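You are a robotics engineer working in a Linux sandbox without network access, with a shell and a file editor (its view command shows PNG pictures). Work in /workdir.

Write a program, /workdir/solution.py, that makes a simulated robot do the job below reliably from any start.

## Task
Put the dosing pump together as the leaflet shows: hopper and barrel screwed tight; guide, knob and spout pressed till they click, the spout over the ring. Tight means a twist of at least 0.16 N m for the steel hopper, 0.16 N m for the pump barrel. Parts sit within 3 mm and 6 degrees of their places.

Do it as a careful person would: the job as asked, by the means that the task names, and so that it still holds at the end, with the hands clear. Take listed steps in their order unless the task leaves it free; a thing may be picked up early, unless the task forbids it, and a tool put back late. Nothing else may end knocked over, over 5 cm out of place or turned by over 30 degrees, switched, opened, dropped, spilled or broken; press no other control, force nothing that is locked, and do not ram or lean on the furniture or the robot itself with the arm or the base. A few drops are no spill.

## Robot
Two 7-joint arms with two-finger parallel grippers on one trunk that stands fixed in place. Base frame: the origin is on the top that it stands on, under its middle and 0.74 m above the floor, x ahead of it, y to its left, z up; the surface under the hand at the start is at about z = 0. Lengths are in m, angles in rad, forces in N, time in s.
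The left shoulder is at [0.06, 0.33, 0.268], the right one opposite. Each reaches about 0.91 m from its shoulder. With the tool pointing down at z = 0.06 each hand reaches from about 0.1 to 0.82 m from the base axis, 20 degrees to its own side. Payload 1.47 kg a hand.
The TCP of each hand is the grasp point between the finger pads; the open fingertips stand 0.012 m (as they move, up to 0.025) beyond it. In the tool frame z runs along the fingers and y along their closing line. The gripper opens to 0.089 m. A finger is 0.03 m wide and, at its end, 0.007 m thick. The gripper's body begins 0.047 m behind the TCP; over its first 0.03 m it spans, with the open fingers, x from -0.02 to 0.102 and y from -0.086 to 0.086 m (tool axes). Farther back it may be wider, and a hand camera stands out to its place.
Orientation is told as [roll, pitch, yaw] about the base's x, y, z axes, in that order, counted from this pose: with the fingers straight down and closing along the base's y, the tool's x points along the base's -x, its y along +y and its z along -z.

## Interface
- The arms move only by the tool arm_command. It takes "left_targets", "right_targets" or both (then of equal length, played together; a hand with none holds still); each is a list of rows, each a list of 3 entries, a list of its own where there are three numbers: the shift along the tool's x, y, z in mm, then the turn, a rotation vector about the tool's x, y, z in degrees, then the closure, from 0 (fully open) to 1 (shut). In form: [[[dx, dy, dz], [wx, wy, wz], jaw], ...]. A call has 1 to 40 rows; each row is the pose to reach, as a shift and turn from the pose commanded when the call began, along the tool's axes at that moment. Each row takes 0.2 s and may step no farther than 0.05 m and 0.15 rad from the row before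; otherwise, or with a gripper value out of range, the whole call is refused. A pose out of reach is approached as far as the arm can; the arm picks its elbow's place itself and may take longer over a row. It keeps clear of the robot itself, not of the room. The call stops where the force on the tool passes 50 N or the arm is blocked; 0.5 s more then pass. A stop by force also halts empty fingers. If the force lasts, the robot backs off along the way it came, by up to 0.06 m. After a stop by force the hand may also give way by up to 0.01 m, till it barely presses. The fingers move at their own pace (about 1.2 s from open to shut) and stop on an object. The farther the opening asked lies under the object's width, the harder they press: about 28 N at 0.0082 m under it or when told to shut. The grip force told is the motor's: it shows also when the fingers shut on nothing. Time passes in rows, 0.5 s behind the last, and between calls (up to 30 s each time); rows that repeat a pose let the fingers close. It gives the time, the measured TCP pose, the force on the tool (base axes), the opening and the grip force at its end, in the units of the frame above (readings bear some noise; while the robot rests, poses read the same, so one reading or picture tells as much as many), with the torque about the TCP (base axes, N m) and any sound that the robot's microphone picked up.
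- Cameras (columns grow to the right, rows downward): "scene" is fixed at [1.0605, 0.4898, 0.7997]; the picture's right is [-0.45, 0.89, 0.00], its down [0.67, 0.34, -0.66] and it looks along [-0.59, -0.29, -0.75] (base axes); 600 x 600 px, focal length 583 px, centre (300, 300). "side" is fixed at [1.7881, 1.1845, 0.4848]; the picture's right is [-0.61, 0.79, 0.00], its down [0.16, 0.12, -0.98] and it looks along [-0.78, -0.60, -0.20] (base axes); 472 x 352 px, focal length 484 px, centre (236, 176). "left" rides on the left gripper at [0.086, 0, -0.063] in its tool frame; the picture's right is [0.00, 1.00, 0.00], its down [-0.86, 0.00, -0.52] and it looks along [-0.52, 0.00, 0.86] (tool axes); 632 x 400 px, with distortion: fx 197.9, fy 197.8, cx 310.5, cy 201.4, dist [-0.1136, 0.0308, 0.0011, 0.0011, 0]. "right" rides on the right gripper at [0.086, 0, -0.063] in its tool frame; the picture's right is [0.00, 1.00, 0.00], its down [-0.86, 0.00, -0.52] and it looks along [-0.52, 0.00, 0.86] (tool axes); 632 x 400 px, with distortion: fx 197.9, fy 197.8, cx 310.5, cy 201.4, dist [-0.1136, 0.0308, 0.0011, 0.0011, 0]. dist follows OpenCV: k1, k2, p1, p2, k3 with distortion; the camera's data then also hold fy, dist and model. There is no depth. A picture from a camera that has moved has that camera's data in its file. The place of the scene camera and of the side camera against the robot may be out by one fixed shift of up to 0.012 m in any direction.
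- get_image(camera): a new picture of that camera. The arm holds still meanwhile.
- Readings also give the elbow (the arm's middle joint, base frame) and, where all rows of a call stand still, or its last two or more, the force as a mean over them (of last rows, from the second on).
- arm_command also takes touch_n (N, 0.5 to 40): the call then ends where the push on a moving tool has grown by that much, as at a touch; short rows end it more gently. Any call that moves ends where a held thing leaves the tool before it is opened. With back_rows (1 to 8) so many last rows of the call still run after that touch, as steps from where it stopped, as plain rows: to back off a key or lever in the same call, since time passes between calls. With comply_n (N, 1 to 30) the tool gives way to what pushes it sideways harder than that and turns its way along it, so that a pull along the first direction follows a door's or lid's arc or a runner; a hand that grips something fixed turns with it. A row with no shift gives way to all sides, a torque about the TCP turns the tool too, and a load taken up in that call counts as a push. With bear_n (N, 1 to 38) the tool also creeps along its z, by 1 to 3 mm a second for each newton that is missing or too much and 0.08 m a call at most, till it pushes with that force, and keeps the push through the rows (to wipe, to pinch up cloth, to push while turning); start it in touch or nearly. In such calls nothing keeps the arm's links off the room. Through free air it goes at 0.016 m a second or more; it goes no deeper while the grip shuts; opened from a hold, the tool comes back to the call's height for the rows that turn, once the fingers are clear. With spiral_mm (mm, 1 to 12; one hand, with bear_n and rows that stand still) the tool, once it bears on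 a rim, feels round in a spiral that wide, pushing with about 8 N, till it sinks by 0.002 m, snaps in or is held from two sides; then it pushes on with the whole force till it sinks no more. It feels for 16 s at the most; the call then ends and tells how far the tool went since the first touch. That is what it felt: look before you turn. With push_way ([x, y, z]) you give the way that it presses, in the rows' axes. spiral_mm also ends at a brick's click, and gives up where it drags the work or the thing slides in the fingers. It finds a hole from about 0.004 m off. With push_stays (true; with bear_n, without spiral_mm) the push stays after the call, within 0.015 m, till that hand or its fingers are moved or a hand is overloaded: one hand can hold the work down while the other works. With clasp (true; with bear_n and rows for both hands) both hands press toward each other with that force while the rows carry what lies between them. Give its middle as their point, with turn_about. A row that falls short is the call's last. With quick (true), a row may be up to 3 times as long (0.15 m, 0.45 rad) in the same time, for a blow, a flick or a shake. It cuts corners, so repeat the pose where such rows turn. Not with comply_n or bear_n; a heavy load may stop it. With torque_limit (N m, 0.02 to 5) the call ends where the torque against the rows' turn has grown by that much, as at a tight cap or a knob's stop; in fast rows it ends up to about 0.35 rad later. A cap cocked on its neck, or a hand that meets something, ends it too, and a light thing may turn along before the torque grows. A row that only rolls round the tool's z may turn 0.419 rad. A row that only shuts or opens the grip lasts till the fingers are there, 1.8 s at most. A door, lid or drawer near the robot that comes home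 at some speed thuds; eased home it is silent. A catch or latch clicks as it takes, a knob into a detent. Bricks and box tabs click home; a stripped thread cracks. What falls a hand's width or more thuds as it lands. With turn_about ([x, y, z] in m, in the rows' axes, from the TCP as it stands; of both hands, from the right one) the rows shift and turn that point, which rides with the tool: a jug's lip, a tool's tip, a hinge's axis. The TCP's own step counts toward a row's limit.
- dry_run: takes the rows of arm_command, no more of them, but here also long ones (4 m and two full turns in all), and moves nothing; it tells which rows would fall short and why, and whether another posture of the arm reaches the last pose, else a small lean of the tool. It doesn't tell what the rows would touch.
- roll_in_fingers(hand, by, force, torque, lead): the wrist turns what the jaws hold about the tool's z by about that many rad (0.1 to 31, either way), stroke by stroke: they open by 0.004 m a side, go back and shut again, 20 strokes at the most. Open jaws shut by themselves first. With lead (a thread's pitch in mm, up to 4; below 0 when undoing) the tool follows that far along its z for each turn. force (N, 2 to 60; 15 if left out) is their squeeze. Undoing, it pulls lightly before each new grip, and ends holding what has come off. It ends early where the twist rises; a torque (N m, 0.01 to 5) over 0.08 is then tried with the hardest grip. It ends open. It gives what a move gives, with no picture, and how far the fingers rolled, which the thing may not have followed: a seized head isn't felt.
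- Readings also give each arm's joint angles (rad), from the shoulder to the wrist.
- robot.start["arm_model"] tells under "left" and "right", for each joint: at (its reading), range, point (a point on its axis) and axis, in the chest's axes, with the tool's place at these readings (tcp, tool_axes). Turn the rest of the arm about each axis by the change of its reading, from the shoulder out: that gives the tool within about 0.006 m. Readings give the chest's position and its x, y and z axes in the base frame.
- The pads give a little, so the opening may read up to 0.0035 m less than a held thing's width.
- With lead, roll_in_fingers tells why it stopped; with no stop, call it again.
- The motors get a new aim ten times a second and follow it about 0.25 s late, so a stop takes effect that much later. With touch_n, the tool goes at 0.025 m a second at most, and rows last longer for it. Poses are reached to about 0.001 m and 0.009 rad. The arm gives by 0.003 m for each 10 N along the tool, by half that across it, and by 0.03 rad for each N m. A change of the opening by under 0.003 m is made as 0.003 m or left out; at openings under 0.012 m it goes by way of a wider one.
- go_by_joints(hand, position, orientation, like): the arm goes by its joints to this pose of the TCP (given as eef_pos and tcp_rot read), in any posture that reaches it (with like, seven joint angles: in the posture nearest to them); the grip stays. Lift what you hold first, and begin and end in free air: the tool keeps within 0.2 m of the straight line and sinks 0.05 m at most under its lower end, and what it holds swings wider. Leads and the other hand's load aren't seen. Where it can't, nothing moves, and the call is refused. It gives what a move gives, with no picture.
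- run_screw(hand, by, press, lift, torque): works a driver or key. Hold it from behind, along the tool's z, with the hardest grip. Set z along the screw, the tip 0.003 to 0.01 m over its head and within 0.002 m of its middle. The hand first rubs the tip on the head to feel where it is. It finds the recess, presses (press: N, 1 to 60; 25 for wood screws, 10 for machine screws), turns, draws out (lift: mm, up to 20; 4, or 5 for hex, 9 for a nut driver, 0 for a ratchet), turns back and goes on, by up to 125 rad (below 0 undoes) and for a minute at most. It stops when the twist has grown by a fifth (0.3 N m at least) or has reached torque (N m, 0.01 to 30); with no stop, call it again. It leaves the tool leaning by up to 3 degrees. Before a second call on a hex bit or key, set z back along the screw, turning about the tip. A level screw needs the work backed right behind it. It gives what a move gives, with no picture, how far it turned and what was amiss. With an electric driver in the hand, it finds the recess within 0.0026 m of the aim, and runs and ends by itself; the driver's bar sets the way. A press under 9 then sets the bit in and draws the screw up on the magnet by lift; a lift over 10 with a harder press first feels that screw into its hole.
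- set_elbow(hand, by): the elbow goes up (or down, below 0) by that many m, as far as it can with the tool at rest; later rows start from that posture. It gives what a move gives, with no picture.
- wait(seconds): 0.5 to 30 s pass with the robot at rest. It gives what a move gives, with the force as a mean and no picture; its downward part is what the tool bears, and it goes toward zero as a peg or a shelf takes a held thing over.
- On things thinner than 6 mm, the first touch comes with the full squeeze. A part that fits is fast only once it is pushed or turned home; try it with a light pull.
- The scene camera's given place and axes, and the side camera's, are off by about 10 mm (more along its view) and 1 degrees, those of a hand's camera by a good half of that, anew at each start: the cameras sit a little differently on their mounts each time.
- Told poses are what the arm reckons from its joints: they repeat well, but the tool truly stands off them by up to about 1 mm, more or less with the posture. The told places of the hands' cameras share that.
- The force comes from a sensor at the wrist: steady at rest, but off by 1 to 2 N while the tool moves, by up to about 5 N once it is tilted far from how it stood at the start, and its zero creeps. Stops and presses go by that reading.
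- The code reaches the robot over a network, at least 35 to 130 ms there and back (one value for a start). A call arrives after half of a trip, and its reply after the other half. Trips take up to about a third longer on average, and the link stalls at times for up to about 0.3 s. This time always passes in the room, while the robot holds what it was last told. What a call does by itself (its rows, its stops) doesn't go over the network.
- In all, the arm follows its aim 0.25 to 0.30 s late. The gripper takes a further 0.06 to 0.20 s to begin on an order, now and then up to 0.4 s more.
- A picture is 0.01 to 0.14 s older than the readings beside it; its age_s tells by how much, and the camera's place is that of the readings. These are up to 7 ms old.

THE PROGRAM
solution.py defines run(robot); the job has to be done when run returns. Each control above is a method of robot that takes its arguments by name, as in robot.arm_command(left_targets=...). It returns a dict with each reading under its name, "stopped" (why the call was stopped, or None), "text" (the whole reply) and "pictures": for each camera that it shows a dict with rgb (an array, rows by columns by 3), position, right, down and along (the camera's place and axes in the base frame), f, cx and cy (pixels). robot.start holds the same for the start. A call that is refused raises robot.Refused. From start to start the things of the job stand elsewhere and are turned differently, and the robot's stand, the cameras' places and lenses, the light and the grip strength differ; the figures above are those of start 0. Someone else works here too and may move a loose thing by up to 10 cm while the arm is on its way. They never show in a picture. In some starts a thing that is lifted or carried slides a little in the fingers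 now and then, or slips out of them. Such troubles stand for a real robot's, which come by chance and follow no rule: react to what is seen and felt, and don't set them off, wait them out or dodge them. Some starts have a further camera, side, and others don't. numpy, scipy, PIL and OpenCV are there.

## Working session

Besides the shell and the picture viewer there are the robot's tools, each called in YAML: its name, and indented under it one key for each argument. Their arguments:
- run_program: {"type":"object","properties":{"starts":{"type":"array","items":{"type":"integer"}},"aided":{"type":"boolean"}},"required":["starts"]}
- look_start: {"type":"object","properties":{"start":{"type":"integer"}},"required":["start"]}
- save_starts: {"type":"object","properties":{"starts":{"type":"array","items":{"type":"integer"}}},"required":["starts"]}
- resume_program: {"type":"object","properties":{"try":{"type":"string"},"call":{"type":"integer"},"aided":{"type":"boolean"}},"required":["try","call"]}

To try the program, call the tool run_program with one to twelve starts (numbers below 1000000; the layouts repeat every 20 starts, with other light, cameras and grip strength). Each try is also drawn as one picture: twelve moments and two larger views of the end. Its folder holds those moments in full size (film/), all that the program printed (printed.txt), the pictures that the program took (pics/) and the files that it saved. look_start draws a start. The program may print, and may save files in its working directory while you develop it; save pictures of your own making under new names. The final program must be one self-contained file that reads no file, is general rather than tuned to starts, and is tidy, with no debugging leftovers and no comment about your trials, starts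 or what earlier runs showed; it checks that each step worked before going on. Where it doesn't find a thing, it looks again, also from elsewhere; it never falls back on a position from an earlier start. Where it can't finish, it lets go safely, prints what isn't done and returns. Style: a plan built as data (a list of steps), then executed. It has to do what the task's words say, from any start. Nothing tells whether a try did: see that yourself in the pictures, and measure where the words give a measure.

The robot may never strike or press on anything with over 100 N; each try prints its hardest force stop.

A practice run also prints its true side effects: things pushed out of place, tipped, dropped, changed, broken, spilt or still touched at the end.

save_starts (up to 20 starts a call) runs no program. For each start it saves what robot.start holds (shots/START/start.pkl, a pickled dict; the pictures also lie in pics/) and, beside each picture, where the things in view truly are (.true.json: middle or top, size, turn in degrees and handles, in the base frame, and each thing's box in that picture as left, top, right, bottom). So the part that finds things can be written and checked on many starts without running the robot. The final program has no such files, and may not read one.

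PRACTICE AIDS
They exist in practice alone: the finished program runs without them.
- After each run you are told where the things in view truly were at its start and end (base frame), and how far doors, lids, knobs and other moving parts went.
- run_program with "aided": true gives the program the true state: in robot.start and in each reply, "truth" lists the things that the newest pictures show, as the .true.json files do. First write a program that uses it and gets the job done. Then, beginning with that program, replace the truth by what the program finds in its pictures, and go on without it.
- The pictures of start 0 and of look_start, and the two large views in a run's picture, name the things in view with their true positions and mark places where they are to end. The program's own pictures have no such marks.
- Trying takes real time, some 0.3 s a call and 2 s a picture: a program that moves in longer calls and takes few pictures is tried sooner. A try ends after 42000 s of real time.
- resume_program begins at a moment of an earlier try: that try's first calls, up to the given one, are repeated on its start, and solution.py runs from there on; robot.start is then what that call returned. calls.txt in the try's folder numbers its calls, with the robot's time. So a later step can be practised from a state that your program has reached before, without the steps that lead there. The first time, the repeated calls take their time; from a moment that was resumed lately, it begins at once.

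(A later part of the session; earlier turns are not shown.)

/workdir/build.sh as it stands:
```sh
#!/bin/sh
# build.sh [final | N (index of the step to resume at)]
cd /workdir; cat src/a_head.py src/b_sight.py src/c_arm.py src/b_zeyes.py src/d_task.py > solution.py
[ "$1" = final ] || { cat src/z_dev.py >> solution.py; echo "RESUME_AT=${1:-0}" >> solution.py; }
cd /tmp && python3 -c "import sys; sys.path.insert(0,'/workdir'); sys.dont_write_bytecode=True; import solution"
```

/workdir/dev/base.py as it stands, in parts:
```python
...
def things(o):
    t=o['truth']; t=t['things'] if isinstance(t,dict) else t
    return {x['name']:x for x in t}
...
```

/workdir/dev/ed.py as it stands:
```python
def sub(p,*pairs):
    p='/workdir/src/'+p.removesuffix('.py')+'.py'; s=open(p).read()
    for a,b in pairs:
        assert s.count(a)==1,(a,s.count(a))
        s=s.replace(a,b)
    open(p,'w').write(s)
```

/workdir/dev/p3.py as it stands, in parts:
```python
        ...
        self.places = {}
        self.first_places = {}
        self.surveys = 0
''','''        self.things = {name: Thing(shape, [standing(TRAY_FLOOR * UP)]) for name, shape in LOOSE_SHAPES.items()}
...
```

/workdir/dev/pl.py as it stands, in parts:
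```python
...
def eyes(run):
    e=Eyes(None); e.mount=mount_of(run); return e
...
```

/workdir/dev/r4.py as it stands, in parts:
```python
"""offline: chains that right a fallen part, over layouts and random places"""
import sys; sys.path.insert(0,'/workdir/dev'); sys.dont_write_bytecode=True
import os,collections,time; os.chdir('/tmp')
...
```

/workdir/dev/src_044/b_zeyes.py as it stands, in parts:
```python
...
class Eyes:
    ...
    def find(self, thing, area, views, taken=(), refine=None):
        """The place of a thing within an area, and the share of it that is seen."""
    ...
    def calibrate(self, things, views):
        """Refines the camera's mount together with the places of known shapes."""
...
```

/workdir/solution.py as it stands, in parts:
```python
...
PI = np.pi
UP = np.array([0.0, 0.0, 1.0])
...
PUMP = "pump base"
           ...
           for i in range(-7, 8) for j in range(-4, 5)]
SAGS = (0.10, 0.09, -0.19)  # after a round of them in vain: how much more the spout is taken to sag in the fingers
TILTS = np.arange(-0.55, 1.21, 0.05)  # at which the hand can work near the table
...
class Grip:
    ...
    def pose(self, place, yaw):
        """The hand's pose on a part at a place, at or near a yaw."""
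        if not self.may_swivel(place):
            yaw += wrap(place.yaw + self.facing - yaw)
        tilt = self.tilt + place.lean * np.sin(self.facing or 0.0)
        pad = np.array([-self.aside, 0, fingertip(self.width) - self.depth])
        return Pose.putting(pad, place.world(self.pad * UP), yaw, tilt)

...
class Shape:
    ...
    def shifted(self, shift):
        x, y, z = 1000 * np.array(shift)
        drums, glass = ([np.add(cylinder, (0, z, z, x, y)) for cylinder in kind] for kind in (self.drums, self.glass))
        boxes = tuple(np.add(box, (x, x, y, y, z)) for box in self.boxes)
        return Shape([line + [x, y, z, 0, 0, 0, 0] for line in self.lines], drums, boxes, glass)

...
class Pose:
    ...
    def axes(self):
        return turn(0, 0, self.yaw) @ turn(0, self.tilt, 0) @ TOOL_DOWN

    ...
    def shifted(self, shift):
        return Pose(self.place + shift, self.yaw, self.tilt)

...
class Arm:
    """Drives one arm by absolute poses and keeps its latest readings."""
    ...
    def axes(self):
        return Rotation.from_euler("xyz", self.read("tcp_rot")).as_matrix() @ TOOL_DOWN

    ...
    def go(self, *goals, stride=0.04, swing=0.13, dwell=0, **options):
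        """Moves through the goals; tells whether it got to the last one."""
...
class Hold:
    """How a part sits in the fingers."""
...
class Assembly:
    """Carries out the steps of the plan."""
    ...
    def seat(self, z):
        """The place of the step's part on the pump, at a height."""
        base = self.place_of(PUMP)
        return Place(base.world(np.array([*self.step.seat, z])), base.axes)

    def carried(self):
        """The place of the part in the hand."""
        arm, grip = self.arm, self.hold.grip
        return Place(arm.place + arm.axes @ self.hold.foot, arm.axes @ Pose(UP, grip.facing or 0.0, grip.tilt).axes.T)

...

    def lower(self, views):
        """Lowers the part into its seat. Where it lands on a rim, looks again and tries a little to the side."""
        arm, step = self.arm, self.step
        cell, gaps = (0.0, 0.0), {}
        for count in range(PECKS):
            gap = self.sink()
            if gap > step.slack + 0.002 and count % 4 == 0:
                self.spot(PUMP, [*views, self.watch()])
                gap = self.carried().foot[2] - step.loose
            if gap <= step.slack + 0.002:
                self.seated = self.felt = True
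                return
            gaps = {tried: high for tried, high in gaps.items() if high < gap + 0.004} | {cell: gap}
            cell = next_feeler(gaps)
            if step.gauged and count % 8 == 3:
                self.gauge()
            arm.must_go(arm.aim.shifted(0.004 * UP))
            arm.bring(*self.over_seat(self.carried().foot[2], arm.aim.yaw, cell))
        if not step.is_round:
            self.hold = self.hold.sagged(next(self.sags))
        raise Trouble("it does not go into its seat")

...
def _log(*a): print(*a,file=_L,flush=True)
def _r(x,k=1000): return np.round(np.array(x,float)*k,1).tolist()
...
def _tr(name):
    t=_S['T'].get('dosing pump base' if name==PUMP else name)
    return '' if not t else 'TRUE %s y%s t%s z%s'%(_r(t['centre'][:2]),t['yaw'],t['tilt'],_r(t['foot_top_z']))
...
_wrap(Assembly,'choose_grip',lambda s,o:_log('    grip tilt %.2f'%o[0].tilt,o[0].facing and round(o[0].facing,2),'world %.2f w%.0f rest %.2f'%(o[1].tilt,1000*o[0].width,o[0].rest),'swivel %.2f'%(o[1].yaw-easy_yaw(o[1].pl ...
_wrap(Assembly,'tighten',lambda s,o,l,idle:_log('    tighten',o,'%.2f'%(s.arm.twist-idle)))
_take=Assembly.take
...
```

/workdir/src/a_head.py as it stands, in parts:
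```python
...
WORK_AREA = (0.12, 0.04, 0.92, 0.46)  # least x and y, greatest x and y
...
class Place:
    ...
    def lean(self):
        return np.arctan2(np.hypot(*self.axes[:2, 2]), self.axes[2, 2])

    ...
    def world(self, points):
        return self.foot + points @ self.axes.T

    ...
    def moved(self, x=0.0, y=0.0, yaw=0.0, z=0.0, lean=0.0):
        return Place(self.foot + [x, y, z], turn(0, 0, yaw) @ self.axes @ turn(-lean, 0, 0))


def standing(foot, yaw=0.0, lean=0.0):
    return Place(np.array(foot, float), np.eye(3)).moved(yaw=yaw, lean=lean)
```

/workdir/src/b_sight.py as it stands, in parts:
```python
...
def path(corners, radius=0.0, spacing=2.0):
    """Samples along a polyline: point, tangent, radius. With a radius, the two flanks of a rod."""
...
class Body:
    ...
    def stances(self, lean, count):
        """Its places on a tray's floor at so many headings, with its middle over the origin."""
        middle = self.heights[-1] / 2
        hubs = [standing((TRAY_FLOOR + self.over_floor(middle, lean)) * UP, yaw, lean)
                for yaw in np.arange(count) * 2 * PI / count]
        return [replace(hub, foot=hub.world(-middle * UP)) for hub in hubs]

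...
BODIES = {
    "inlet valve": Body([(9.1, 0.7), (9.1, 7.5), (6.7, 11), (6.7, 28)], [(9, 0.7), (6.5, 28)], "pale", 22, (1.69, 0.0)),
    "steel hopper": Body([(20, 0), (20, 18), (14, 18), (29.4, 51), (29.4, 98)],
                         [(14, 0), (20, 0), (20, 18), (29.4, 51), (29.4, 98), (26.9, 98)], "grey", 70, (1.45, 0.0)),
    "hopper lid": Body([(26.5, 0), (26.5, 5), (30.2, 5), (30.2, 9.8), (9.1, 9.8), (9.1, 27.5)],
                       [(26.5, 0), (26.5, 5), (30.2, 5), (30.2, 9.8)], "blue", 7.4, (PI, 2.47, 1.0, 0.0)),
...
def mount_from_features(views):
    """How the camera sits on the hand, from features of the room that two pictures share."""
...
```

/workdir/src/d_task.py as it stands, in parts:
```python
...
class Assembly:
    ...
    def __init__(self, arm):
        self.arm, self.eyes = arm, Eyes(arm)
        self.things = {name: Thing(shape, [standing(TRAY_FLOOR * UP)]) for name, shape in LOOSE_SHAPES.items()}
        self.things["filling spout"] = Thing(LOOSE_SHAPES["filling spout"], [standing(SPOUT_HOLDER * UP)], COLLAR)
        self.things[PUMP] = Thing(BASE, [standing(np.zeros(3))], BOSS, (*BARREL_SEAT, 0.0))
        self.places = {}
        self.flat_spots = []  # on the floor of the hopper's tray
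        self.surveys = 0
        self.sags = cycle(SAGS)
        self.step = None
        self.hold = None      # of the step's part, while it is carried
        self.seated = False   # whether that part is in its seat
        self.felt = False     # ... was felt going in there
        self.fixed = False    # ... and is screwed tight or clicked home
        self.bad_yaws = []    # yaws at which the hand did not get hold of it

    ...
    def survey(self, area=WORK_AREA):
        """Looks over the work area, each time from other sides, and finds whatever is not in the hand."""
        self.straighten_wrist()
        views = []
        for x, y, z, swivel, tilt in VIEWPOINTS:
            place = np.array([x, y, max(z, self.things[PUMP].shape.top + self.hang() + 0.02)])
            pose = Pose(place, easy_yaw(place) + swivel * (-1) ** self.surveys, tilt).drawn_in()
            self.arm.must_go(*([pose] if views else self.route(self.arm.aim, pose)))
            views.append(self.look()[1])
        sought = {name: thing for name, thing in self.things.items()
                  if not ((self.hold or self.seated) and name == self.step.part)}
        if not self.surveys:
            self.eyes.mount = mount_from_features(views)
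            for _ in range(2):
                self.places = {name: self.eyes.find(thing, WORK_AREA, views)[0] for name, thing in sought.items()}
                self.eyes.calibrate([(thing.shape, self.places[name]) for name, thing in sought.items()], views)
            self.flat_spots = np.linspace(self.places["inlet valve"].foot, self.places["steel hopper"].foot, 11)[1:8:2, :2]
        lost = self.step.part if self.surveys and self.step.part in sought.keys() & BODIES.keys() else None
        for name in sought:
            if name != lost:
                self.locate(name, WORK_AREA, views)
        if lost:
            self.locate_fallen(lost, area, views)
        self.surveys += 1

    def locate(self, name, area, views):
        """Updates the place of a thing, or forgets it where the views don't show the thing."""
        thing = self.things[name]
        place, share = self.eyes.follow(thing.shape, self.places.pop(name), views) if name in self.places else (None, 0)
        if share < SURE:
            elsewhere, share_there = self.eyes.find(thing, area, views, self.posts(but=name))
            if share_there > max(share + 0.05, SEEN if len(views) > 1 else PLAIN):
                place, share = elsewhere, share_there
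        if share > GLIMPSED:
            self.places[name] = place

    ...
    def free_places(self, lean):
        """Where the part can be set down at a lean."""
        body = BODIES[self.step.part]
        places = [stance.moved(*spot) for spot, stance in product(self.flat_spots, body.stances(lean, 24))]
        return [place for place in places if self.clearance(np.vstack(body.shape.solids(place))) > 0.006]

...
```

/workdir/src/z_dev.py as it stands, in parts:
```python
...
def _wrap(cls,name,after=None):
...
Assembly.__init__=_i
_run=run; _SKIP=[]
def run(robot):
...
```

```bash
cd /workdir; ./build.sh 7; sed -n 318,345p runs/040_start60/calls.txt | cut -c1-160
```

```text
318 544.9 s arm_command
319 546.6 s arm_command
320 547.6 s arm_command
321 548.8 s arm_command
322 549.9 s arm_command
323 551.3 s arm_command
324 551.4 s get_image
325 551.8 s dry_run
326 556.0 s arm_command
327 557.5 s set_elbow
328 557.5 s get_image
329 558.9 s arm_command
330 558.9 s get_image
331 560.3 s arm_command
332 561.3 s arm_command
333 562.3 s arm_command
334 563.2 s arm_command
335 564.2 s arm_command
336 566.0 s arm_command
337 567.4 s arm_command
338 568.9 s arm_command
339 569.0 s dry_run
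340 574.2 s arm_command
341 576.8 s arm_command
342 576.8 s get_image
343 582.8 s arm_command
344 585.6 s arm_command
345 585.6 s get_image
```

resume_program:
  try: "040_start60"
  call: 324
  aided: true

```text
start 60: the program crashed; ended at 579 s after 19 calls; force stops 0; side effects: none; picture: runs/045_start60/film.png
truly, at the start (base frame, m): dosing pump base middle [0.517, 0.175, 0.045], turned 13.0 degrees; inlet valve middle [0.754, 0.334, 0.018], turned 174.0 degrees; pump piston middle [0.325, 0.17, 0.056], turned 180.0 degrees; hopper lid middle [0.832, 0.311, 0.018], turned 174.0 degrees; steel hopper middle [0.816, 0.207, 0.053], turned 174.0 degrees; pump barrel middle [0.245, 0.17, 0.042], turned 180.0 degrees; rod guide middle [0.327, 0.235, 0.012], turned 180.0 degrees; piston knob middle [0.327, 0.302, 0.016], turned 180.0 degrees; filling spout middle [0.25, 0.298, 0.052], turned 180.0 degrees; dosing pump leaflet middle [0.645, -0.049, 0.133], turned 170.0 degrees; washed pump tray middle [0.285, 0.23, 0.02], turned 180.0 degrees
truly, at the end (base frame, m): dosing pump base middle [0.516, 0.175, 0.045], turned 13.0 degrees; inlet valve middle [0.452, 0.18, 0.092], turned 151.0 degrees; pump piston middle [0.52, 0.196, 0.13], turned -135.0 degrees; hopper lid middle [0.451, 0.179, 0.183], turned 154.0 degrees; steel hopper middle [0.451, 0.18, 0.127], turned 171.0 degrees; pump barrel middle [0.519, 0.196, 0.116], turned -117.0 degrees; rod guide middle [0.519, 0.196, 0.152], turned -100.0 degrees; piston knob middle [0.52, 0.196, 0.186], turned -159.0 degrees; filling spout middle [0.25, 0.298, 0.052], turned 180.0 degrees; washed pump tray middle [0.285, 0.23, 0.02], turned 180.0 degrees; dosing pump leaflet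 middle [0.645, -0.049, 0.133], turned 170.0 degrees; washed hopper tray middle [0.792, 0.265, 0.006], turned 174.0 degrees
Traceback (most recent call last):
  File "solution.py", line 1550, in run
    _run(robot); _log('end calls',_S['n'],'t',_S['job'].arm.reading['clock'],'cpu %.0f'%_t.process_time())
    ~~~~^^^^^^^
  File "solution.py", line 1470, in run
    job.do(to_do[0])
    ~~~~~~^^^^^^^^^^
  File "solution.py", line 1437, in do
    self.attempt()
    ~~~~~~~~~~~~^^
  File "solution.py", line 1496, in g
    o=f(s,*a,**k)
  File "solution.py", line 1411, in attempt
    self.fetch()
    ~~~~~~~~~~^^
  File "solution.py", line 1232, in fetch
    self.pick()
    ~~~~~~~~~^^
  File "solution.py", line 1179, in pick
    grip, pose = self.choose_grip()
                 ~~~~~~~~~~~~~~~~^^
  File "solution.py", line 1496, in g
    o=f(s,*a,**k)
  File "solution.py", line 1096, in choose_grip
    at_seat = {grip: self.seat_poses(grip) for grip in step.grips}
                     ~~~~~~~~~~~~~~~^^^^^^
  File "solution.py", line 1082, in seat_poses
    seat = self.seat(self.step.loose)
  File "solution.py", line 1028, in seat
    base = self.place_of(PUMP)
  File "solution.py", line 1010, in place_of
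    self.survey()
    ~~~~~~~~~~~^^
  File "solution.py", line 1496, in g
    o=f(s,*a,**k)
  File "solution.py", line 969, in survey
    self.flat_spots = np.linspace(self.places["inlet valve"].foot, self.places["steel hopper"].foot, 11)[1:8:2, :2]
                                  ~~~~~~~~~~~^^^^^^^^^^^^^^^
KeyError: 'inlet valve'
```

```bash
cd /workdir; cat > /tmp/e.py <<'E'
import sys; sys.path.insert(0,'/workdir/dev')
from ed import sub
sub('d_task',
("""            self.eyes.mount = mount_from_features(views)
            for _ in range(2):
                self.places = {name: self.eyes.find(thing, WORK_AREA, views)[0] for name, thing in sought.items()}
                self.eyes.calibrate([(thing.shape, self.places[name]) for name, thing in sought.items()], views)
            self.flat_spots = np.linspace(self.places["inlet valve"].foot, self.places["steel hopper"].foot, 11)[1:8:2, :2]
""","""            self.get_bearings(views)
"""),
("    def locate(self, name, area, views):",
'''    def get_bearings(self, views):
        """Finds the camera's mount and all things together."""
        self.eyes.mount = mount_from_features(views)
        for _ in range(2):
            self.places = {name: self.eyes.find(thing, WORK_AREA, views)[0] for name, thing in self.things.items()}
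            self.eyes.calibrate([(thing.shape, self.places[name]) for name, thing in self.things.items()], views)
        self.first_places = dict(self.places)

    def locate(self, name, area, views):'''),
("        self.flat_spots = []  # on the floor of the hopper's tray\n","        self.first_places = {}\n"),
("""        \"\"\"Where the part can be set down at a lean.\"\"\"
        body = BODIES[self.step.part]
        places = [stance.moved(*spot) for spot, stance in product(self.flat_spots, body.stances(lean, 24))]
""","""        \"\"\"Where the part can be set down at a lean: on the floor of the tray that the valve and the hopper came from.\"\"\"
        body = BODIES[self.step.part]
        spots = np.linspace(self.first_places["inlet valve"].foot, self.first_places["steel hopper"].foot, 11)[1:8:2, :2]
        places = [stance.moved(*spot) for spot, stance in product(spots, body.stances(lean, 24))]
"""))
sub('z_dev',("_run=run; _SKIP=[]","""def _first(s,o,v):
    if _SKIP:
        t=_S['T']['washed hopper tray']; c=standing([*t['centre'][:2],0],np.radians(t['yaw']))
        s.first_places.update({'inlet valve':standing(c.world(np.array([.045,-.065,0]))),'steel hopper':standing(c.world(np.array([-.03,.055,0])))})
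_wrap(Assembly,'get_bearings',_first)
_run=run; _SKIP=[]"""))
E
python3 /tmp/e.py && ./build.sh 7; sed -i 's/    j.flat_spots=.*/    j.first_places=dict(j.places)/' dev/r4.py
```

```text
(no output)
```

resume_program:
  try: "040_start60"
  call: 324
  aided: true

```text
start 60: the program ran to its end; ended at 681 s after 68 calls; force stops 0; side effects: none; picture: runs/046_start60/film.png
truly, at the start (base frame, m): dosing pump base middle [0.517, 0.175, 0.045], turned 13.0 degrees; inlet valve middle [0.754, 0.334, 0.018], turned 174.0 degrees; pump piston middle [0.325, 0.17, 0.056], turned 180.0 degrees; hopper lid middle [0.832, 0.311, 0.018], turned 174.0 degrees; steel hopper middle [0.816, 0.207, 0.053], turned 174.0 degrees; pump barrel middle [0.245, 0.17, 0.042], turned 180.0 degrees; rod guide middle [0.327, 0.235, 0.012], turned 180.0 degrees; piston knob middle [0.327, 0.302, 0.016], turned 180.0 degrees; filling spout middle [0.25, 0.298, 0.052], turned 180.0 degrees; dosing pump leaflet middle [0.645, -0.049, 0.133], turned 170.0 degrees; washed pump tray middle [0.285, 0.23, 0.02], turned 180.0 degrees
truly, at the end (base frame, m): dosing pump base middle [0.516, 0.175, 0.045], turned 13.0 degrees; pump piston middle [0.52, 0.196, 0.13], turned -135.0 degrees; hopper lid middle [0.451, 0.179, 0.183], turned 154.0 degrees; steel hopper middle [0.451, 0.18, 0.127], turned 171.0 degrees; pump barrel middle [0.519, 0.196, 0.116], turned -117.0 degrees; rod guide middle [0.519, 0.196, 0.152], turned -100.0 degrees; piston knob middle [0.52, 0.196, 0.186], turned -159.0 degrees; filling spout middle [0.58, 0.187, 0.091], turned 12.0 degrees; washed hopper tray middle [0.792, 0.265, 0.006], turned 174.0 degrees; dosing pump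 leaflet middle [0.645, -0.049, 0.133], turned 170.0 degrees; washed pump tray middle [0.285, 0.23, 0.02], turned 180.0 degrees
```

```bash
cd /workdir; cat runs/046_start60/log.txt | cut -c1-210 | tail -50
```

```text
#1 attempt filling spout
#1 survey 
     FIND [250.1, 274.0, 24.5] y-179.2 lean 0 share 0.51
     FIND [516.2, 175.1, 0.0] y13.6 lean 0 share 0.52
  mount [1.0, 0.0, -8.1, -1.3, -8.2, 6.6]
     FIND [250.2, 274.1, 24.5] y-179.0 lean 0 share 0.51
     FIND [516.3, 174.9, 0.0] y13.6 lean 0 share 0.54
  mount [0.9, 0.0, -8.1, -1.3, -8.2, 6.6]
     follow 9 [250.2, 274.1, 24.5] y-178.8 share 0.51
     follow 9 [516.3, 174.9, 0.0] y13.6 share 0.54
    grip tilt 0.54 1.27 world 0.54 w19 rest 0.00 swivel 1.63
    elbow [-0.06, 0.4, 0.53] [0.65, -0.66, 0.31, 2.86, -0.27, 1.24, 2.29]
     follow 1 [249.8, 274.2, 24.5] y179.4 share 0.40
     FIND [238.1, 299.3, 24.5] y116.5 lean 0 share 0.24
    spot filling spout pic 10 moved 2.7 TRUE [250.0, 298.0] y180.0 t1 z[24.0, 80.0]
     follow 1 [248.9, 274.6, 24.5] y178.8 share 0.43
     follow 2 [249.1, 274.5, 24.5] y178.8 share 0.40
    spot filling spout pic 11 moved 1.4 TRUE [250.0, 298.0] y180.0 t1 z[24.0, 80.0]
#25 take 
   #30 t621 touch_=6 p [246.1, 263.6, 69.8] rot [-0.0, 0.54, -1.89] F [0.2, 0.0, -0.3] Tz 0.01 w40.1   
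    weight 0.70 TRUE [250.0, 298.0] y179.0 t1 z[54.0, 110.0]
#32 carry 
     follow 1 [516.1, 175.0, 0.0] y13.8 share 0.52
    spot pump base pic 12 moved 0.5 TRUE [516.0, 175.0] y13.0 t0 z[0.0, 90.0]
     follow 1 [516.5, 175.6, 0.0] y13.5 share 0.52
     follow 2 [516.5, 175.4, 0.0] y13.6 share 0.50
    spot pump base pic 13 moved 0.8 TRUE [516.0, 175.0] y13.0 t0 z[0.0, 90.0]
#40 lower 
   #42 t647 touch_=3 p [577.2, 221.4, 116.2] rot [0.0, 0.54, 1.51] F [1.1, 0.2, -0.8] Tz -0.02 w18.7 foot [576.3, 210.2, 70.9]  
   #43 t648 touch_=3 p [577.1, 221.5, 110.4] rot [0.0, 0.54, 1.51] F [1.2, 0.1, -0.3] Tz -0.02 w18.7 foot [576.2, 210.3, 65.1] w 5 (left hand): the force on the too 
    DOWN filling spout [576.2, 210.3, 65.1] seat [575.9, 210.4, 65.0] TRUE [581.0, 187.0] y14.0 t1 z[64.0, 120.0]
#45 press 
#45 inspect 
     follow 1 [516.2, 175.4, 0.0] y13.8 share 0.52
    spot pump base pic 14 moved 0.6 TRUE [516.0, 175.0] y13.0 t0 z[0.0, 90.0]
     swing 0.3 share 0.50 TRUE [581.0, 187.0] y14.0 t2 z[63.0, 120.0]
   #59 t669 touch_=4 p [572.7, 225.0, 126.6] rot [0.0, 0.58, 1.82] F [0.4, 0.1, 0.2] Tz -0.04 w6.5  w 3 (left hand): the force on the too 
   #60 t671 bear_n=10 comply=2 p [573.9, 225.0, 125.6] rot [-0.01, 0.59, 1.81] F [-1.0, 0.4, 9.8] Tz -0.06 w6.5   
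   #61 t672 bear_n=18 comply=2 p [572.9, 226.0, 123.2] rot [-0.0, 0.62, 1.81] F [-4.0, 1.5, 16.1] Tz -0.13 w6.5   ['heard: snap']
   #62 t674 touch_=2 p [572.4, 226.2, 123.3] rot [-0.0, 0.61, 1.8] F [1.9, 1.9, -0.6] Tz -0.08 w6.5  w 3 (left hand): the force on the too 
#65 inspect 
     follow 1 [516.3, 175.1, 0.0] y13.9 share 0.52
    spot pump base pic 15 moved 0.3 TRUE [516.0, 175.0] y13.0 t0 z[0.0, 90.0]
     swing -0.7 share 0.60 TRUE [580.0, 187.0] y12.0 t0 z[64.0, 118.0]
PRINT filling spout: done
#67 withdraw 
end calls 68 t 681.0 cpu 100
```

```bash
cd /workdir; cat > dev/jam.py <<'E'

_mg=Arm.must_go; _once=[1]
def _m(s,*g,**k):
    if k.get('dwell')==3 and _once: _once.pop(); k['stride']=0.01
    return _mg(s,*g,**k)
Arm.must_go=_m
E
cat > dev/sag.py <<'E'

_at=Assembly.attempt; _once=[1]
def _a(job):
    if _once:
        _once.pop(); arm=job.arm; arm.jaw=1.0; t=_S['T']['dosing pump base']; yaw=np.radians(t['yaw'])
        job.eyes.mount=np.array([0.9,0,-8.1,-1.3,-8.2,6.6])/1000; job.surveys=1
        job.places[PUMP]=standing([*t['centre'][:2],0],yaw); seat=job.seat(.08); job.places['filling spout']=standing([.25,.274,.0245],PI)
        g=min(job.step.grips,key=lambda g:np.linalg.norm(g.pose(seat,arm.aim.yaw).axes-arm.axes)); p=g.pose(seat,arm.aim.yaw)
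        job.hold=Hold(p.axes.T@(seat.foot-p.place),g); _log('HOLD',g,_r(job.carried().foot),_tr('filling spout'))
    return _at(job)
Assembly.attempt=_a
E
./build.sh 7; cat dev/jam.py >> solution.py
```

```text
(no output)
```

resume_program:
  try: "040_start60"
  call: 324
  aided: true

```text
start 60: the program ran to its end; ended at 695 s after 77 calls; force stops 0; side effects: none; picture: runs/047_start60/film.png
truly, at the start (base frame, m): dosing pump base middle [0.517, 0.175, 0.045], turned 13.0 degrees; inlet valve middle [0.754, 0.334, 0.018], turned 174.0 degrees; pump piston middle [0.325, 0.17, 0.056], turned 180.0 degrees; hopper lid middle [0.832, 0.311, 0.018], turned 174.0 degrees; steel hopper middle [0.816, 0.207, 0.053], turned 174.0 degrees; pump barrel middle [0.245, 0.17, 0.042], turned 180.0 degrees; rod guide middle [0.327, 0.235, 0.012], turned 180.0 degrees; piston knob middle [0.327, 0.302, 0.016], turned 180.0 degrees; filling spout middle [0.25, 0.298, 0.052], turned 180.0 degrees; dosing pump leaflet middle [0.645, -0.049, 0.133], turned 170.0 degrees; washed pump tray middle [0.285, 0.23, 0.02], turned 180.0 degrees
truly, at the end (base frame, m): dosing pump base middle [0.516, 0.175, 0.045], turned 13.0 degrees; pump piston middle [0.52, 0.196, 0.13], turned -135.0 degrees; hopper lid middle [0.451, 0.179, 0.183], turned 154.0 degrees; steel hopper middle [0.451, 0.18, 0.127], turned 171.0 degrees; pump barrel middle [0.519, 0.196, 0.116], turned -117.0 degrees; rod guide middle [0.519, 0.196, 0.152], turned -100.0 degrees; piston knob middle [0.52, 0.196, 0.186], turned -159.0 degrees; filling spout middle [0.581, 0.187, 0.091], turned 13.0 degrees; washed hopper tray middle [0.792, 0.265, 0.006], turned 174.0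 degrees; dosing pump leaflet middle [0.645, -0.049, 0.133], turned 170.0 degrees; washed pump tray middle [0.285, 0.23, 0.02], turned 180.0 degrees
```

```bash
cd /workdir; d=$(ls -d runs/* | tail -1); grep -vE "follow|FIND" $d/log.txt | cut -c1-190 | tail -32; ./build.sh 7; cat dev/sag.py >> solution.py
```

```text
    spot filling spout pic 11 moved 0.2 TRUE [250.0, 298.0] y180.0 t1 z[24.0, 80.0]
#25 take 
   #27 t620 touch_=6 p [246.1, 263.1, 70.4] rot [0.0, 0.54, -1.85] F [0.3, 0.2, -0.1] Tz 0.02 w40.1   
    weight 1.00 TRUE [249.0, 298.0] y179.0 t2 z[54.0, 110.0]
#29 carry 
    spot pump base pic 12 moved 0.5 TRUE [516.0, 175.0] y13.0 t0 z[0.0, 90.0]
    spot pump base pic 13 moved 0.6 TRUE [516.0, 175.0] y13.0 t0 z[0.0, 90.0]
#37 lower 
   #38 t642 touch_=3 p [577.2, 222.4, 122.4] rot [0.0, 0.54, 1.51] F [1.8, 0.2, -0.1] Tz -0.02 w18.7 foot [576.2, 210.6, 76.4] w 19 (left hand): the force on the to 
    RIM filling spout [576.2, 210.6, 76.4] seat [575.8, 210.4, 65.0] TRUE [580.0, 188.0] y12.0 t2 z[76.0, 132.0]
    spot pump base pic 14 moved 0.2 TRUE [516.0, 175.0] y13.0 t0 z[0.0, 90.0]
   #44 t650 touch_=3 p [577.2, 221.4, 122.3] rot [-0.0, 0.54, 1.5] F [1.3, 0.3, 0.0] Tz -0.02 w18.7 foot [576.6, 209.7, 76.3] w 10 (left hand): the force on the to 
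    RIM filling spout [576.6, 209.7, 76.3] seat [575.8, 210.5, 65.0] TRUE [580.0, 187.0] y12.0 t1 z[76.0, 131.0]
   #50 t656 touch_=3 p [577.0, 220.9, 122.9] rot [0.0, 0.54, 1.52] F [0.7, 0.5, -0.1] Tz -0.03 w18.7 foot [576.2, 209.1, 76.9] w 7 (left hand): the force on the too 
    RIM filling spout [576.2, 209.1, 76.9] seat [575.8, 210.5, 65.0] TRUE [580.0, 186.0] y12.0 t2 z[76.0, 132.0]
   #54 t664 touch_=3 p [577.1, 221.8, 111.2] rot [-0.0, 0.54, 1.5] F [0.4, 0.2, -0.9] Tz -0.01 w18.7 foot [576.5, 210.3, 65.2]  
   #55 t665 touch_=3 p [577.4, 221.9, 111.2] rot [-0.0, 0.54, 1.5] F [0.5, 0.5, 0.1] Tz -0.03 w18.7 foot [576.8, 210.3, 65.2] w 2 (left hand): the force on the too 
    DOWN filling spout [576.8, 210.3, 65.2] seat [575.8, 210.5, 65.0] TRUE [580.0, 187.0] y12.0 t2 z[64.0, 120.0]
#57 press 
#57 inspect 
    spot pump base pic 15 moved 0.6 TRUE [516.0, 175.0] y13.0 t0 z[0.0, 90.0]
     swing -4.2 share 0.55 TRUE [580.0, 187.0] y10.0 t3 z[63.0, 120.0]
   #68 t682 touch_=4 p [572.7, 223.9, 126.7] rot [-0.0, 0.58, 1.81] F [0.7, 0.5, 0.3] Tz -0.05 w6.5  w 3 (left hand): the force on the too 
   #69 t684 bear_n=10 comply=2 p [573.7, 223.9, 126.0] rot [-0.0, 0.59, 1.81] F [-0.4, -0.3, 9.3] Tz -0.07 w6.5   
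   #70 t686 bear_n=18 comply=2 p [572.7, 225.4, 123.7] rot [-0.0, 0.62, 1.81] F [-1.7, 2.1, 15.4] Tz -0.07 w6.5   ['heard: snap']
   #71 t687 touch_=2 p [572.7, 225.4, 123.6] rot [-0.0, 0.62, 1.81] F [0.7, 0.2, -0.4] Tz -0.07 w6.5  w 2 (left hand): the force on the too 
#74 inspect 
    spot pump base pic 16 moved 0.5 TRUE [516.0, 175.0] y13.0 t0 z[0.0, 90.0]
     swing -0.2 share 0.56 TRUE [581.0, 187.0] y13.0 t0 z[64.0, 118.0]
PRINT filling spout: done
#76 withdraw 
end calls 77 t 694.6 cpu 114
```

resume_program:
  try: "040_start60"
  call: 371
  aided: true

```text
start 60: the program ran to its end; ended at 879 s after 174 calls; force stops 0; side effects: none; picture: runs/048_start60/film.png
truly, at the start (base frame, m): dosing pump base middle [0.517, 0.175, 0.045], turned 13.0 degrees; inlet valve middle [0.754, 0.334, 0.018], turned 174.0 degrees; pump piston middle [0.325, 0.17, 0.056], turned 180.0 degrees; hopper lid middle [0.832, 0.311, 0.018], turned 174.0 degrees; steel hopper middle [0.816, 0.207, 0.053], turned 174.0 degrees; pump barrel middle [0.245, 0.17, 0.042], turned 180.0 degrees; rod guide middle [0.327, 0.235, 0.012], turned 180.0 degrees; piston knob middle [0.327, 0.302, 0.016], turned 180.0 degrees; filling spout middle [0.25, 0.298, 0.052], turned 180.0 degrees; dosing pump leaflet middle [0.645, -0.049, 0.133], turned 170.0 degrees; washed pump tray middle [0.285, 0.23, 0.02], turned 180.0 degrees
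truly, at the end (base frame, m): dosing pump base middle [0.517, 0.157, 0.045], turned 20.0 degrees; pump piston middle [0.518, 0.179, 0.13], turned -107.0 degrees; hopper lid middle [0.452, 0.154, 0.183], turned 161.0 degrees; steel hopper middle [0.452, 0.154, 0.127], turned 177.0 degrees; pump barrel middle [0.518, 0.178, 0.116], turned -111.0 degrees; rod guide middle [0.518, 0.178, 0.152], turned -95.0 degrees; piston knob middle [0.518, 0.179, 0.186], turned -131.0 degrees; filling spout middle [0.58, 0.177, 0.091], turned 20.0 degrees; washed pump tray middle [0.462, 0.283, 0.024], turned 111.0 degrees; washed hopper tray middle [0.792, 0.265, 0.006], turned 174.0 degrees; dosing pump leaflet middle [0.647, -0.054, 0.133], turned 171.0 degrees
```

```bash
cd /workdir; d=$(ls -d runs/* | tail -1); grep -vE "follow|FIND|touch_=3" $d/log.txt | cut -c1-170 | awk 'NR<14 || !/RIM|spot/ || NR%6==0' | tail -60
```

```text
HOLD Grip(width=0.019, opening=0.04, pad=np.float64(0.02688376789149047), depth=0.003, tilt=0.54, facing=1.2707963267948965, aside=0.0, rest=0.0) [571.7, 200.0, 77.7] TRU
#1 attempt filling spout
#1 carry 
    spot pump base pic 1 moved 0.6 TRUE [517.0, 157.0] y20.0 t0 z[0.0, 90.0]
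    spot pump base pic 2 moved 0.2 TRUE [517.0, 157.0] y20.0 t0 z[0.0, 90.0]
#10 lower 
    RIM filling spout [572.3, 199.2, 77.7] seat [572.2, 198.9, 65.0] TRUE [579.0, 178.0] y18.0 t11 z[76.0, 142.0]
    spot pump base pic 3 moved 0.2 TRUE [517.0, 157.0] y20.0 t0 z[0.0, 90.0]
    RIM filling spout [572.2, 198.3, 77.7] seat [572.4, 198.9, 65.0] TRUE [578.0, 176.0] y18.0 t11 z[76.0, 142.0]
    RIM filling spout [572.3, 198.0, 77.8] seat [572.4, 198.9, 65.0] TRUE [578.0, 176.0] y18.0 t11 z[76.0, 142.0]
    RIM filling spout [572.8, 198.6, 77.9] seat [572.4, 198.9, 65.0] TRUE [579.0, 177.0] y18.0 t11 z[76.0, 142.0]
    RIM filling spout [573.4, 198.0, 78.1] seat [572.4, 198.9, 65.0] TRUE [579.0, 176.0] y18.0 t11 z[76.0, 142.0]
    spot pump base pic 4 moved 0.2 TRUE [517.0, 157.0] y20.0 t0 z[0.0, 90.0]
    spot pump base pic 5 moved 0.1 TRUE [517.0, 157.0] y20.0 t0 z[0.0, 90.0]
    RIM filling spout [572.4, 201.4, 76.5] seat [572.3, 198.9, 65.0] TRUE [578.0, 180.0] y17.0 t10 z[75.0, 140.0]
    RIM filling spout [572.5, 201.1, 70.1] seat [572.3, 199.0, 65.0] TRUE [578.0, 179.0] y16.0 t8 z[69.0, 131.0]
    RIM filling spout [572.9, 201.1, 77.2] seat [572.3, 199.1, 65.0] TRUE [578.0, 179.0] y16.0 t8 z[76.0, 139.0]
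    DOWN filling spout [572.5, 197.8, 67.3] seat [572.3, 199.0, 65.0] TRUE [577.0, 176.0] y15.0 t0 z[67.0, 122.0]
#155 press 
#155 inspect 
     swing -15.5 share 0.49 TRUE [574.0, 175.0] y4.0 t3 z[63.0, 120.0]
   #165 t867 touch_=4 p [567.4, 212.2, 127.0] rot [0.01, 0.58, 1.93] F [0.1, 0.6, 0.8] Tz -0.02 w6.5  w 3 (left hand): the force on the too 
   #166 t869 bear_n=10 comply=2 p [568.7, 212.2, 126.1] rot [0.0, 0.59, 1.93] F [-1.6, 1.1, 10.2] Tz -0.04 w6.5   
   #167 t870 bear_n=18 comply=2 p [568.5, 213.3, 123.6] rot [0.0, 0.62, 1.93] F [-4.0, 1.5, 16.5] Tz -0.11 w6.5   ['heard: snap']
   #168 t872 touch_=2 p [567.4, 213.8, 123.4] rot [0.0, 0.61, 1.92] F [1.0, 1.2, 0.2] Tz -0.06 w6.5  w 2 (left hand): the force on the too 
#171 inspect 
     swing -0.7 share 0.64 TRUE [580.0, 177.0] y20.0 t0 z[64.0, 118.0]
PRINT filling spout: done
#173 withdraw 
end calls 174 t 879.0 cpu 15
```

```bash
cd /workdir; ./build.sh 7; cat dev/sag.py >> solution.py; echo "PECKS=8" >> solution.py
```

```text
(no output)
```

resume_program:
  try: "040_start60"
  call: 371
  aided: true

```text
start 60: the program ran to its end; ended at 1039 s after 293 calls; force stops 0; side effects: none; picture: runs/049_start60/film.png
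truly, at the start (base frame, m): dosing pump base middle [0.517, 0.175, 0.045], turned 13.0 degrees; inlet valve middle [0.754, 0.334, 0.018], turned 174.0 degrees; pump piston middle [0.325, 0.17, 0.056], turned 180.0 degrees; hopper lid middle [0.832, 0.311, 0.018], turned 174.0 degrees; steel hopper middle [0.816, 0.207, 0.053], turned 174.0 degrees; pump barrel middle [0.245, 0.17, 0.042], turned 180.0 degrees; rod guide middle [0.327, 0.235, 0.012], turned 180.0 degrees; piston knob middle [0.327, 0.302, 0.016], turned 180.0 degrees; filling spout middle [0.25, 0.298, 0.052], turned 180.0 degrees; dosing pump leaflet middle [0.645, -0.049, 0.133], turned 170.0 degrees; washed pump tray middle [0.285, 0.23, 0.02], turned 180.0 degrees
truly, at the end (base frame, m): dosing pump base middle [0.517, 0.157, 0.045], turned 20.0 degrees; pump piston middle [0.518, 0.179, 0.13], turned -107.0 degrees; hopper lid middle [0.452, 0.154, 0.183], turned 161.0 degrees; steel hopper middle [0.452, 0.154, 0.127], turned 177.0 degrees; pump barrel middle [0.518, 0.178, 0.116], turned -111.0 degrees; rod guide middle [0.518, 0.178, 0.152], turned -95.0 degrees; piston knob middle [0.518, 0.179, 0.186], turned -131.0 degrees; filling spout middle [0.246, 0.347, 0.007], turned -115.0 degrees; washed pump tray middle [0.462, 0.283, 0.024], turned 111.0 degrees
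filling spout: it does not go into its seat
filling spout: it does not go into its seat
filling spout: it does not go into its seat
filling spout: it does not go into its seat
filling spout: it does not go into its seat
filling spout: it does not go into its seat
Not done: filling spout (it does not go into its seat)
```

```bash
cd /workdir; d=$(ls -d runs/* | tail -1); grep -vE "follow|FIND|touch_=3|spot" $d/log.txt | cut -c1-150 | tail -40; cat > dev/jam.py <<'E'

_tk2=Assembly.take; _once=[1]
def _m(s,*a):
    step=s.step
    if _once: _once.pop(); s.step=replace(step,heft=0.1)
    try: return _tk2(s,*a)
    finally: s.step=step
Assembly.take=_m
E
./build.sh 7; cat dev/jam.py >> solution.py
```

```text
    RIM filling spout [572.1, 199.8, 77.4] seat [572.5, 199.1, 65.0] TRUE [578.0, 178.0] y17.0 t10 z[76.0, 141.0]
    RIM filling spout [573.7, 198.6, 77.2] seat [572.6, 199.0, 65.0] TRUE [579.0, 177.0] y17.0 t11 z[76.0, 142.0]
    RIM filling spout [572.8, 197.5, 77.4] seat [572.6, 199.0, 65.0] TRUE [579.0, 175.0] y17.0 t10 z[76.0, 141.0]
    RIM filling spout [573.6, 199.0, 77.4] seat [572.6, 199.0, 65.0] TRUE [579.0, 177.0] y17.0 t10 z[76.0, 141.0]
    RIM filling spout [573.3, 198.0, 77.3] seat [572.6, 199.0, 65.0] TRUE [579.0, 176.0] y17.0 t10 z[76.0, 141.0]
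    RIM filling spout [573.7, 196.4, 77.5] seat [572.6, 198.9, 65.0] TRUE [579.0, 175.0] y17.0 t10 z[76.0, 142.0]
    RIM filling spout [573.3, 199.9, 77.2] seat [572.6, 198.9, 65.0] TRUE [579.0, 178.0] y17.0 t10 z[76.0, 141.0]
    RIM filling spout [572.7, 200.0, 77.0] seat [572.6, 198.9, 65.0] TRUE [579.0, 178.0] y17.0 t10 z[76.0, 141.0]
PRINT filling spout: it does not go into its seat
#189 recover 
#190 attempt filling spout
#190 carry 
#198 lower 
    RIM filling spout [572.3, 199.9, 76.8] seat [572.3, 199.2, 65.0] TRUE [578.0, 178.0] y16.0 t16 z[75.0, 146.0]
    RIM filling spout [572.5, 198.5, 77.2] seat [572.4, 199.1, 65.0] TRUE [578.0, 177.0] y17.0 t16 z[76.0, 146.0]
    RIM filling spout [572.8, 200.7, 76.7] seat [572.4, 199.1, 65.0] TRUE [578.0, 179.0] y16.0 t16 z[75.0, 145.0]
    RIM filling spout [573.1, 199.7, 76.9] seat [572.4, 199.1, 65.0] TRUE [579.0, 178.0] y16.0 t16 z[75.0, 146.0]
    RIM filling spout [573.3, 199.0, 77.3] seat [572.4, 199.1, 65.0] TRUE [579.0, 178.0] y16.0 t16 z[76.0, 146.0]
    RIM filling spout [573.8, 200.3, 76.9] seat [572.4, 199.2, 65.0] TRUE [580.0, 179.0] y16.0 t16 z[75.0, 146.0]
    RIM filling spout [572.4, 201.4, 76.4] seat [572.4, 199.2, 65.0] TRUE [578.0, 180.0] y16.0 t16 z[75.0, 145.0]
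    RIM filling spout [573.1, 201.8, 76.6] seat [572.4, 199.2, 65.0] TRUE [579.0, 180.0] y16.0 t16 z[75.0, 145.0]
PRINT filling spout: it does not go into its seat
#243 recover 
#244 attempt filling spout
#244 carry 
#250 lower 
    RIM filling spout [572.4, 199.4, 77.0] seat [572.4, 199.0, 65.0] TRUE [578.0, 179.0] y16.0 t21 z[75.0, 150.0]
    RIM filling spout [572.8, 198.0, 77.2] seat [572.7, 199.2, 65.0] TRUE [578.0, 177.0] y16.0 t21 z[75.0, 150.0]
    RIM filling spout [572.4, 199.7, 76.7] seat [572.7, 199.2, 65.0] TRUE [578.0, 179.0] y16.0 t21 z[75.0, 150.0]
    RIM filling spout [573.6, 199.1, 77.0] seat [572.7, 199.2, 65.0] TRUE [579.0, 178.0] y16.0 t20 z[75.0, 150.0]
    RIM filling spout [573.6, 198.5, 76.9] seat [572.7, 199.2, 65.0] TRUE [579.0, 178.0] y15.0 t21 z[75.0, 150.0]
    RIM filling spout [573.8, 201.4, 76.6] seat [572.5, 199.2, 65.0] TRUE [579.0, 180.0] y15.0 t21 z[75.0, 149.0]
    RIM filling spout [572.6, 200.5, 76.4] seat [572.5, 199.2, 65.0] TRUE [578.0, 180.0] y16.0 t21 z[75.0, 149.0]
    RIM filling spout [572.8, 201.4, 76.4] seat [572.5, 199.2, 65.0] TRUE [578.0, 181.0] y16.0 t20 z[75.0, 149.0]
PRINT filling spout: it does not go into its seat
#285 recover 
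PRINT Not done: filling spout (it does not go into its seat)
#286 withdraw 
#286 set_down 
end calls 293 t 1039.1 cpu 30
```

resume_program:
  try: "040_start60"
  call: 324
  aided: true

```text
start 60: the program ran to its end; ended at 877 s after 169 calls; force stops 0; side effects: none; picture: runs/050_start60/film.png
truly, at the start (base frame, m): dosing pump base middle [0.517, 0.175, 0.045], turned 13.0 degrees; inlet valve middle [0.754, 0.334, 0.018], turned 174.0 degrees; pump piston middle [0.325, 0.17, 0.056], turned 180.0 degrees; hopper lid middle [0.832, 0.311, 0.018], turned 174.0 degrees; steel hopper middle [0.816, 0.207, 0.053], turned 174.0 degrees; pump barrel middle [0.245, 0.17, 0.042], turned 180.0 degrees; rod guide middle [0.327, 0.235, 0.012], turned 180.0 degrees; piston knob middle [0.327, 0.302, 0.016], turned 180.0 degrees; filling spout middle [0.25, 0.298, 0.052], turned 180.0 degrees; dosing pump leaflet middle [0.645, -0.049, 0.133], turned 170.0 degrees; washed pump tray middle [0.285, 0.23, 0.02], turned 180.0 degrees
truly, at the end (base frame, m): dosing pump base middle [0.516, 0.175, 0.045], turned 13.0 degrees; pump piston middle [0.52, 0.196, 0.13], turned -135.0 degrees; hopper lid middle [0.451, 0.179, 0.183], turned 154.0 degrees; steel hopper middle [0.451, 0.18, 0.127], turned 171.0 degrees; pump barrel middle [0.519, 0.196, 0.116], turned -117.0 degrees; rod guide middle [0.519, 0.196, 0.152], turned -100.0 degrees; piston knob middle [0.52, 0.196, 0.186], turned -159.0 degrees; filling spout middle [0.621, 0.183, 0.011], turned -167.0 degrees; washed pump tray middle [0.284, 0.23, 0.02], turned -180.0 degrees; dosing pump leaflet middle [0.645, -0.049, 0.133], turned 170.0 degrees; washed hopper tray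 middle [0.792, 0.265, 0.006], turned 174.0 degrees
filling spout: it is stuck in its holder
filling spout: it is not seen sitting in its seat
filling spout: the filling spout is nowhere to be seen
filling spout: the filling spout is nowhere to be seen
filling spout: the filling spout is nowhere to be seen
filling spout: the filling spout is nowhere to be seen
Not done: filling spout (the filling spout is nowhere to be seen)
```

```bash
cd /workdir; d=$(ls -d runs/* | tail -1); grep -vE "follow|FIND" $d/log.txt | cut -c1-170 | head -40
```

```text
#1 attempt filling spout
#1 survey 
  mount [1.0, 0.1, -8.2, -1.6, -8.2, 6.2]
  mount [1.0, 0.1, -8.2, -1.6, -8.2, 6.2]
    grip tilt 0.54 1.27 world 0.54 w19 rest 0.00 swivel 1.63
    elbow [-0.06, 0.4, 0.53] [0.65, -0.66, 0.31, 2.86, -0.27, 1.24, 2.28]
    spot filling spout pic 10 moved 2.5 TRUE [250.0, 298.0] y180.0 t1 z[24.0, 80.0]
    spot filling spout pic 11 moved 2.3 TRUE [250.0, 298.0] y180.0 t1 z[24.0, 80.0]
#25 take 
   #31 t622 touch_=6 p [245.4, 263.4, 70.6] rot [-0.0, 0.54, -1.86] F [0.1, 0.2, 0.0] Tz 0.01 w40.1   
   #34 t631 touch_=5 p [245.4, 263.5, 83.2] rot [-0.0, 0.53, -1.86] F [0.3, 0.1, -1.0] Tz 0.03 w19.2 foot [248.6, 274.5, 37.0] w 11 (left hand): the force on the to 
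PRINT filling spout: it is stuck in its holder
#36 recover 
#37 attempt filling spout
#37 survey 
    grip tilt 0.62 1.42 world 0.62 w19 rest 0.00 swivel 1.59
    elbow [-0.04, 0.42, 0.53] [0.82, -0.64, 0.19, 2.87, -0.39, 1.31, 2.39]
    spot filling spout pic 21 moved 6.0 TRUE [253.0, 300.0] y172.0 t5 z[27.0, 87.0]
    spot filling spout pic 22 moved 1.2 TRUE [253.0, 300.0] y172.0 t5 z[27.0, 87.0]
#63 take 
   #66 t686 touch_=6 p [245.7, 264.3, 70.1] rot [0.0, 0.62, -1.85] F [0.3, 0.1, -0.4] Tz 0.01 w39.6   
    weight 0.70 TRUE [253.0, 300.0] y172.0 t5 z[57.0, 117.0]
#68 carry 
    spot pump base pic 23 moved 0.6 TRUE [516.0, 175.0] y13.0 t0 z[0.0, 90.0]
    spot pump base pic 24 moved 0.8 TRUE [516.0, 175.0] y13.0 t0 z[0.0, 90.0]
#78 lower 
   #80 t719 touch_=3 p [574.8, 223.5, 115.6] rot [0.0, 0.62, 1.66] F [0.3, -0.1, -0.7] Tz -0.03 w18.7 foot [575.7, 211.5, 69.9]  
   #81 t720 touch_=3 p [574.9, 223.4, 115.1] rot [0.0, 0.62, 1.66] F [0.0, 0.0, -0.1] Tz -0.02 w18.7 foot [575.8, 211.4, 69.4] w 3 (left hand): the force on the too 
    DOWN filling spout [575.8, 211.4, 69.4] seat [575.7, 211.1, 65.0] TRUE [581.0, 187.0] y13.0 t5 z[73.0, 133.0]
#83 press 
#83 inspect 
    spot pump base pic 25 moved 0.4 TRUE [516.0, 175.0] y13.0 t0 z[0.0, 90.0]
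     swing 17.8 share 0.12 TRUE [621.0, 183.0] y-167.0 t86 z[-1.0, 23.0]
    spot pump base pic 26 moved 0.6 TRUE [516.0, 175.0] y13.0 t0 z[0.0, 90.0]
     swing 18.5 share 0.11 TRUE [621.0, 183.0] y-167.0 t86 z[-1.0, 23.0]
PRINT filling spout: it is not seen sitting in its seat
#87 recover 
#88 attempt filling spout
#88 survey 
PRINT filling spout: the filling spout is nowhere to be seen
```

```bash
cd /workdir
grep -h "DOWN filling" runs/0{27,28,29,30,36}_*/log.txt | sed -E 's/.*spout \[[^,]*, [^,]*, ([0-9.]+)\].* (t[0-9]+) z\[([0-9.]+).*/\1:\2:\3/' | tr '\n' ' '; echo
cat > /tmp/e.py <<'E'
import sys; sys.path.insert(0,'/workdir/dev')
from ed import sub
sub('a_head',("SAGS = (0.10, 0.09, -0.19)  # after a round of them in vain: how much more the spout is taken to sag in the fingers",
"SAGS = (0.10, -0.22, 0.31, -0.19)  # after a round in vain: how much more the spout is taken to sag in the fingers"))
sub('d_task',("""                self.seated = self.felt = True
                return
""","""                self.seated = self.felt = True
                return self.ease_in(gap)
"""),
("    def lower(self, views):",
'''    def ease_in(self, gap):
        """A part that stays a little high has slid in the fingers or is wedged; a firmer push frees a wedged one."""
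        if gap > 0.002:
            self.arm.go(self.arm.aim.shifted(-(gap + 0.003) * UP), stride=0.001, touch_n=9)

    def lower(self, views):'''))
sub('z_dev',("_wrap(Assembly,'tighten'","_wrap(Assembly,'ease_in',lambda s,o,g:g>.002 and _log('    EASED %.1f'%(1000*g),_r(s.carried().foot),_tr(s.step.part)))\n_wrap(Assembly,'tighten'"))
E
python3 /tmp/e.py && ./build.sh 7; cat dev/sag.py >> solution.py
```

```text
65.1:t1:64.0 65.0:t1:64.0 65.3:t1:64.0 64.3:t1:65.0 64.9:t1:64.0 64.1:t1:65.0 65.0:t2:64.0 64.5:t1:64.0 65.8:t3:64.0 65.0:t1:65.0 65.3:t3:63.0 64.9:t1:64.0 65.0:t2:64.0 64.7:t1:64.0 68.0:t4:64.0 64.6:t1:65.0 64.8:t1:65.0 64.5:t3:63.0 65.1:t1:64.0 64.7:t1:64.0 64.9:t3:63.0 65.2:t2:64.0 66.2:t3:64.0 64.8:t1:65.0 64.9:t1:64.0 65.9:t3:64.0 64.7:t4:62.0 64.9:t1:65.0 
```

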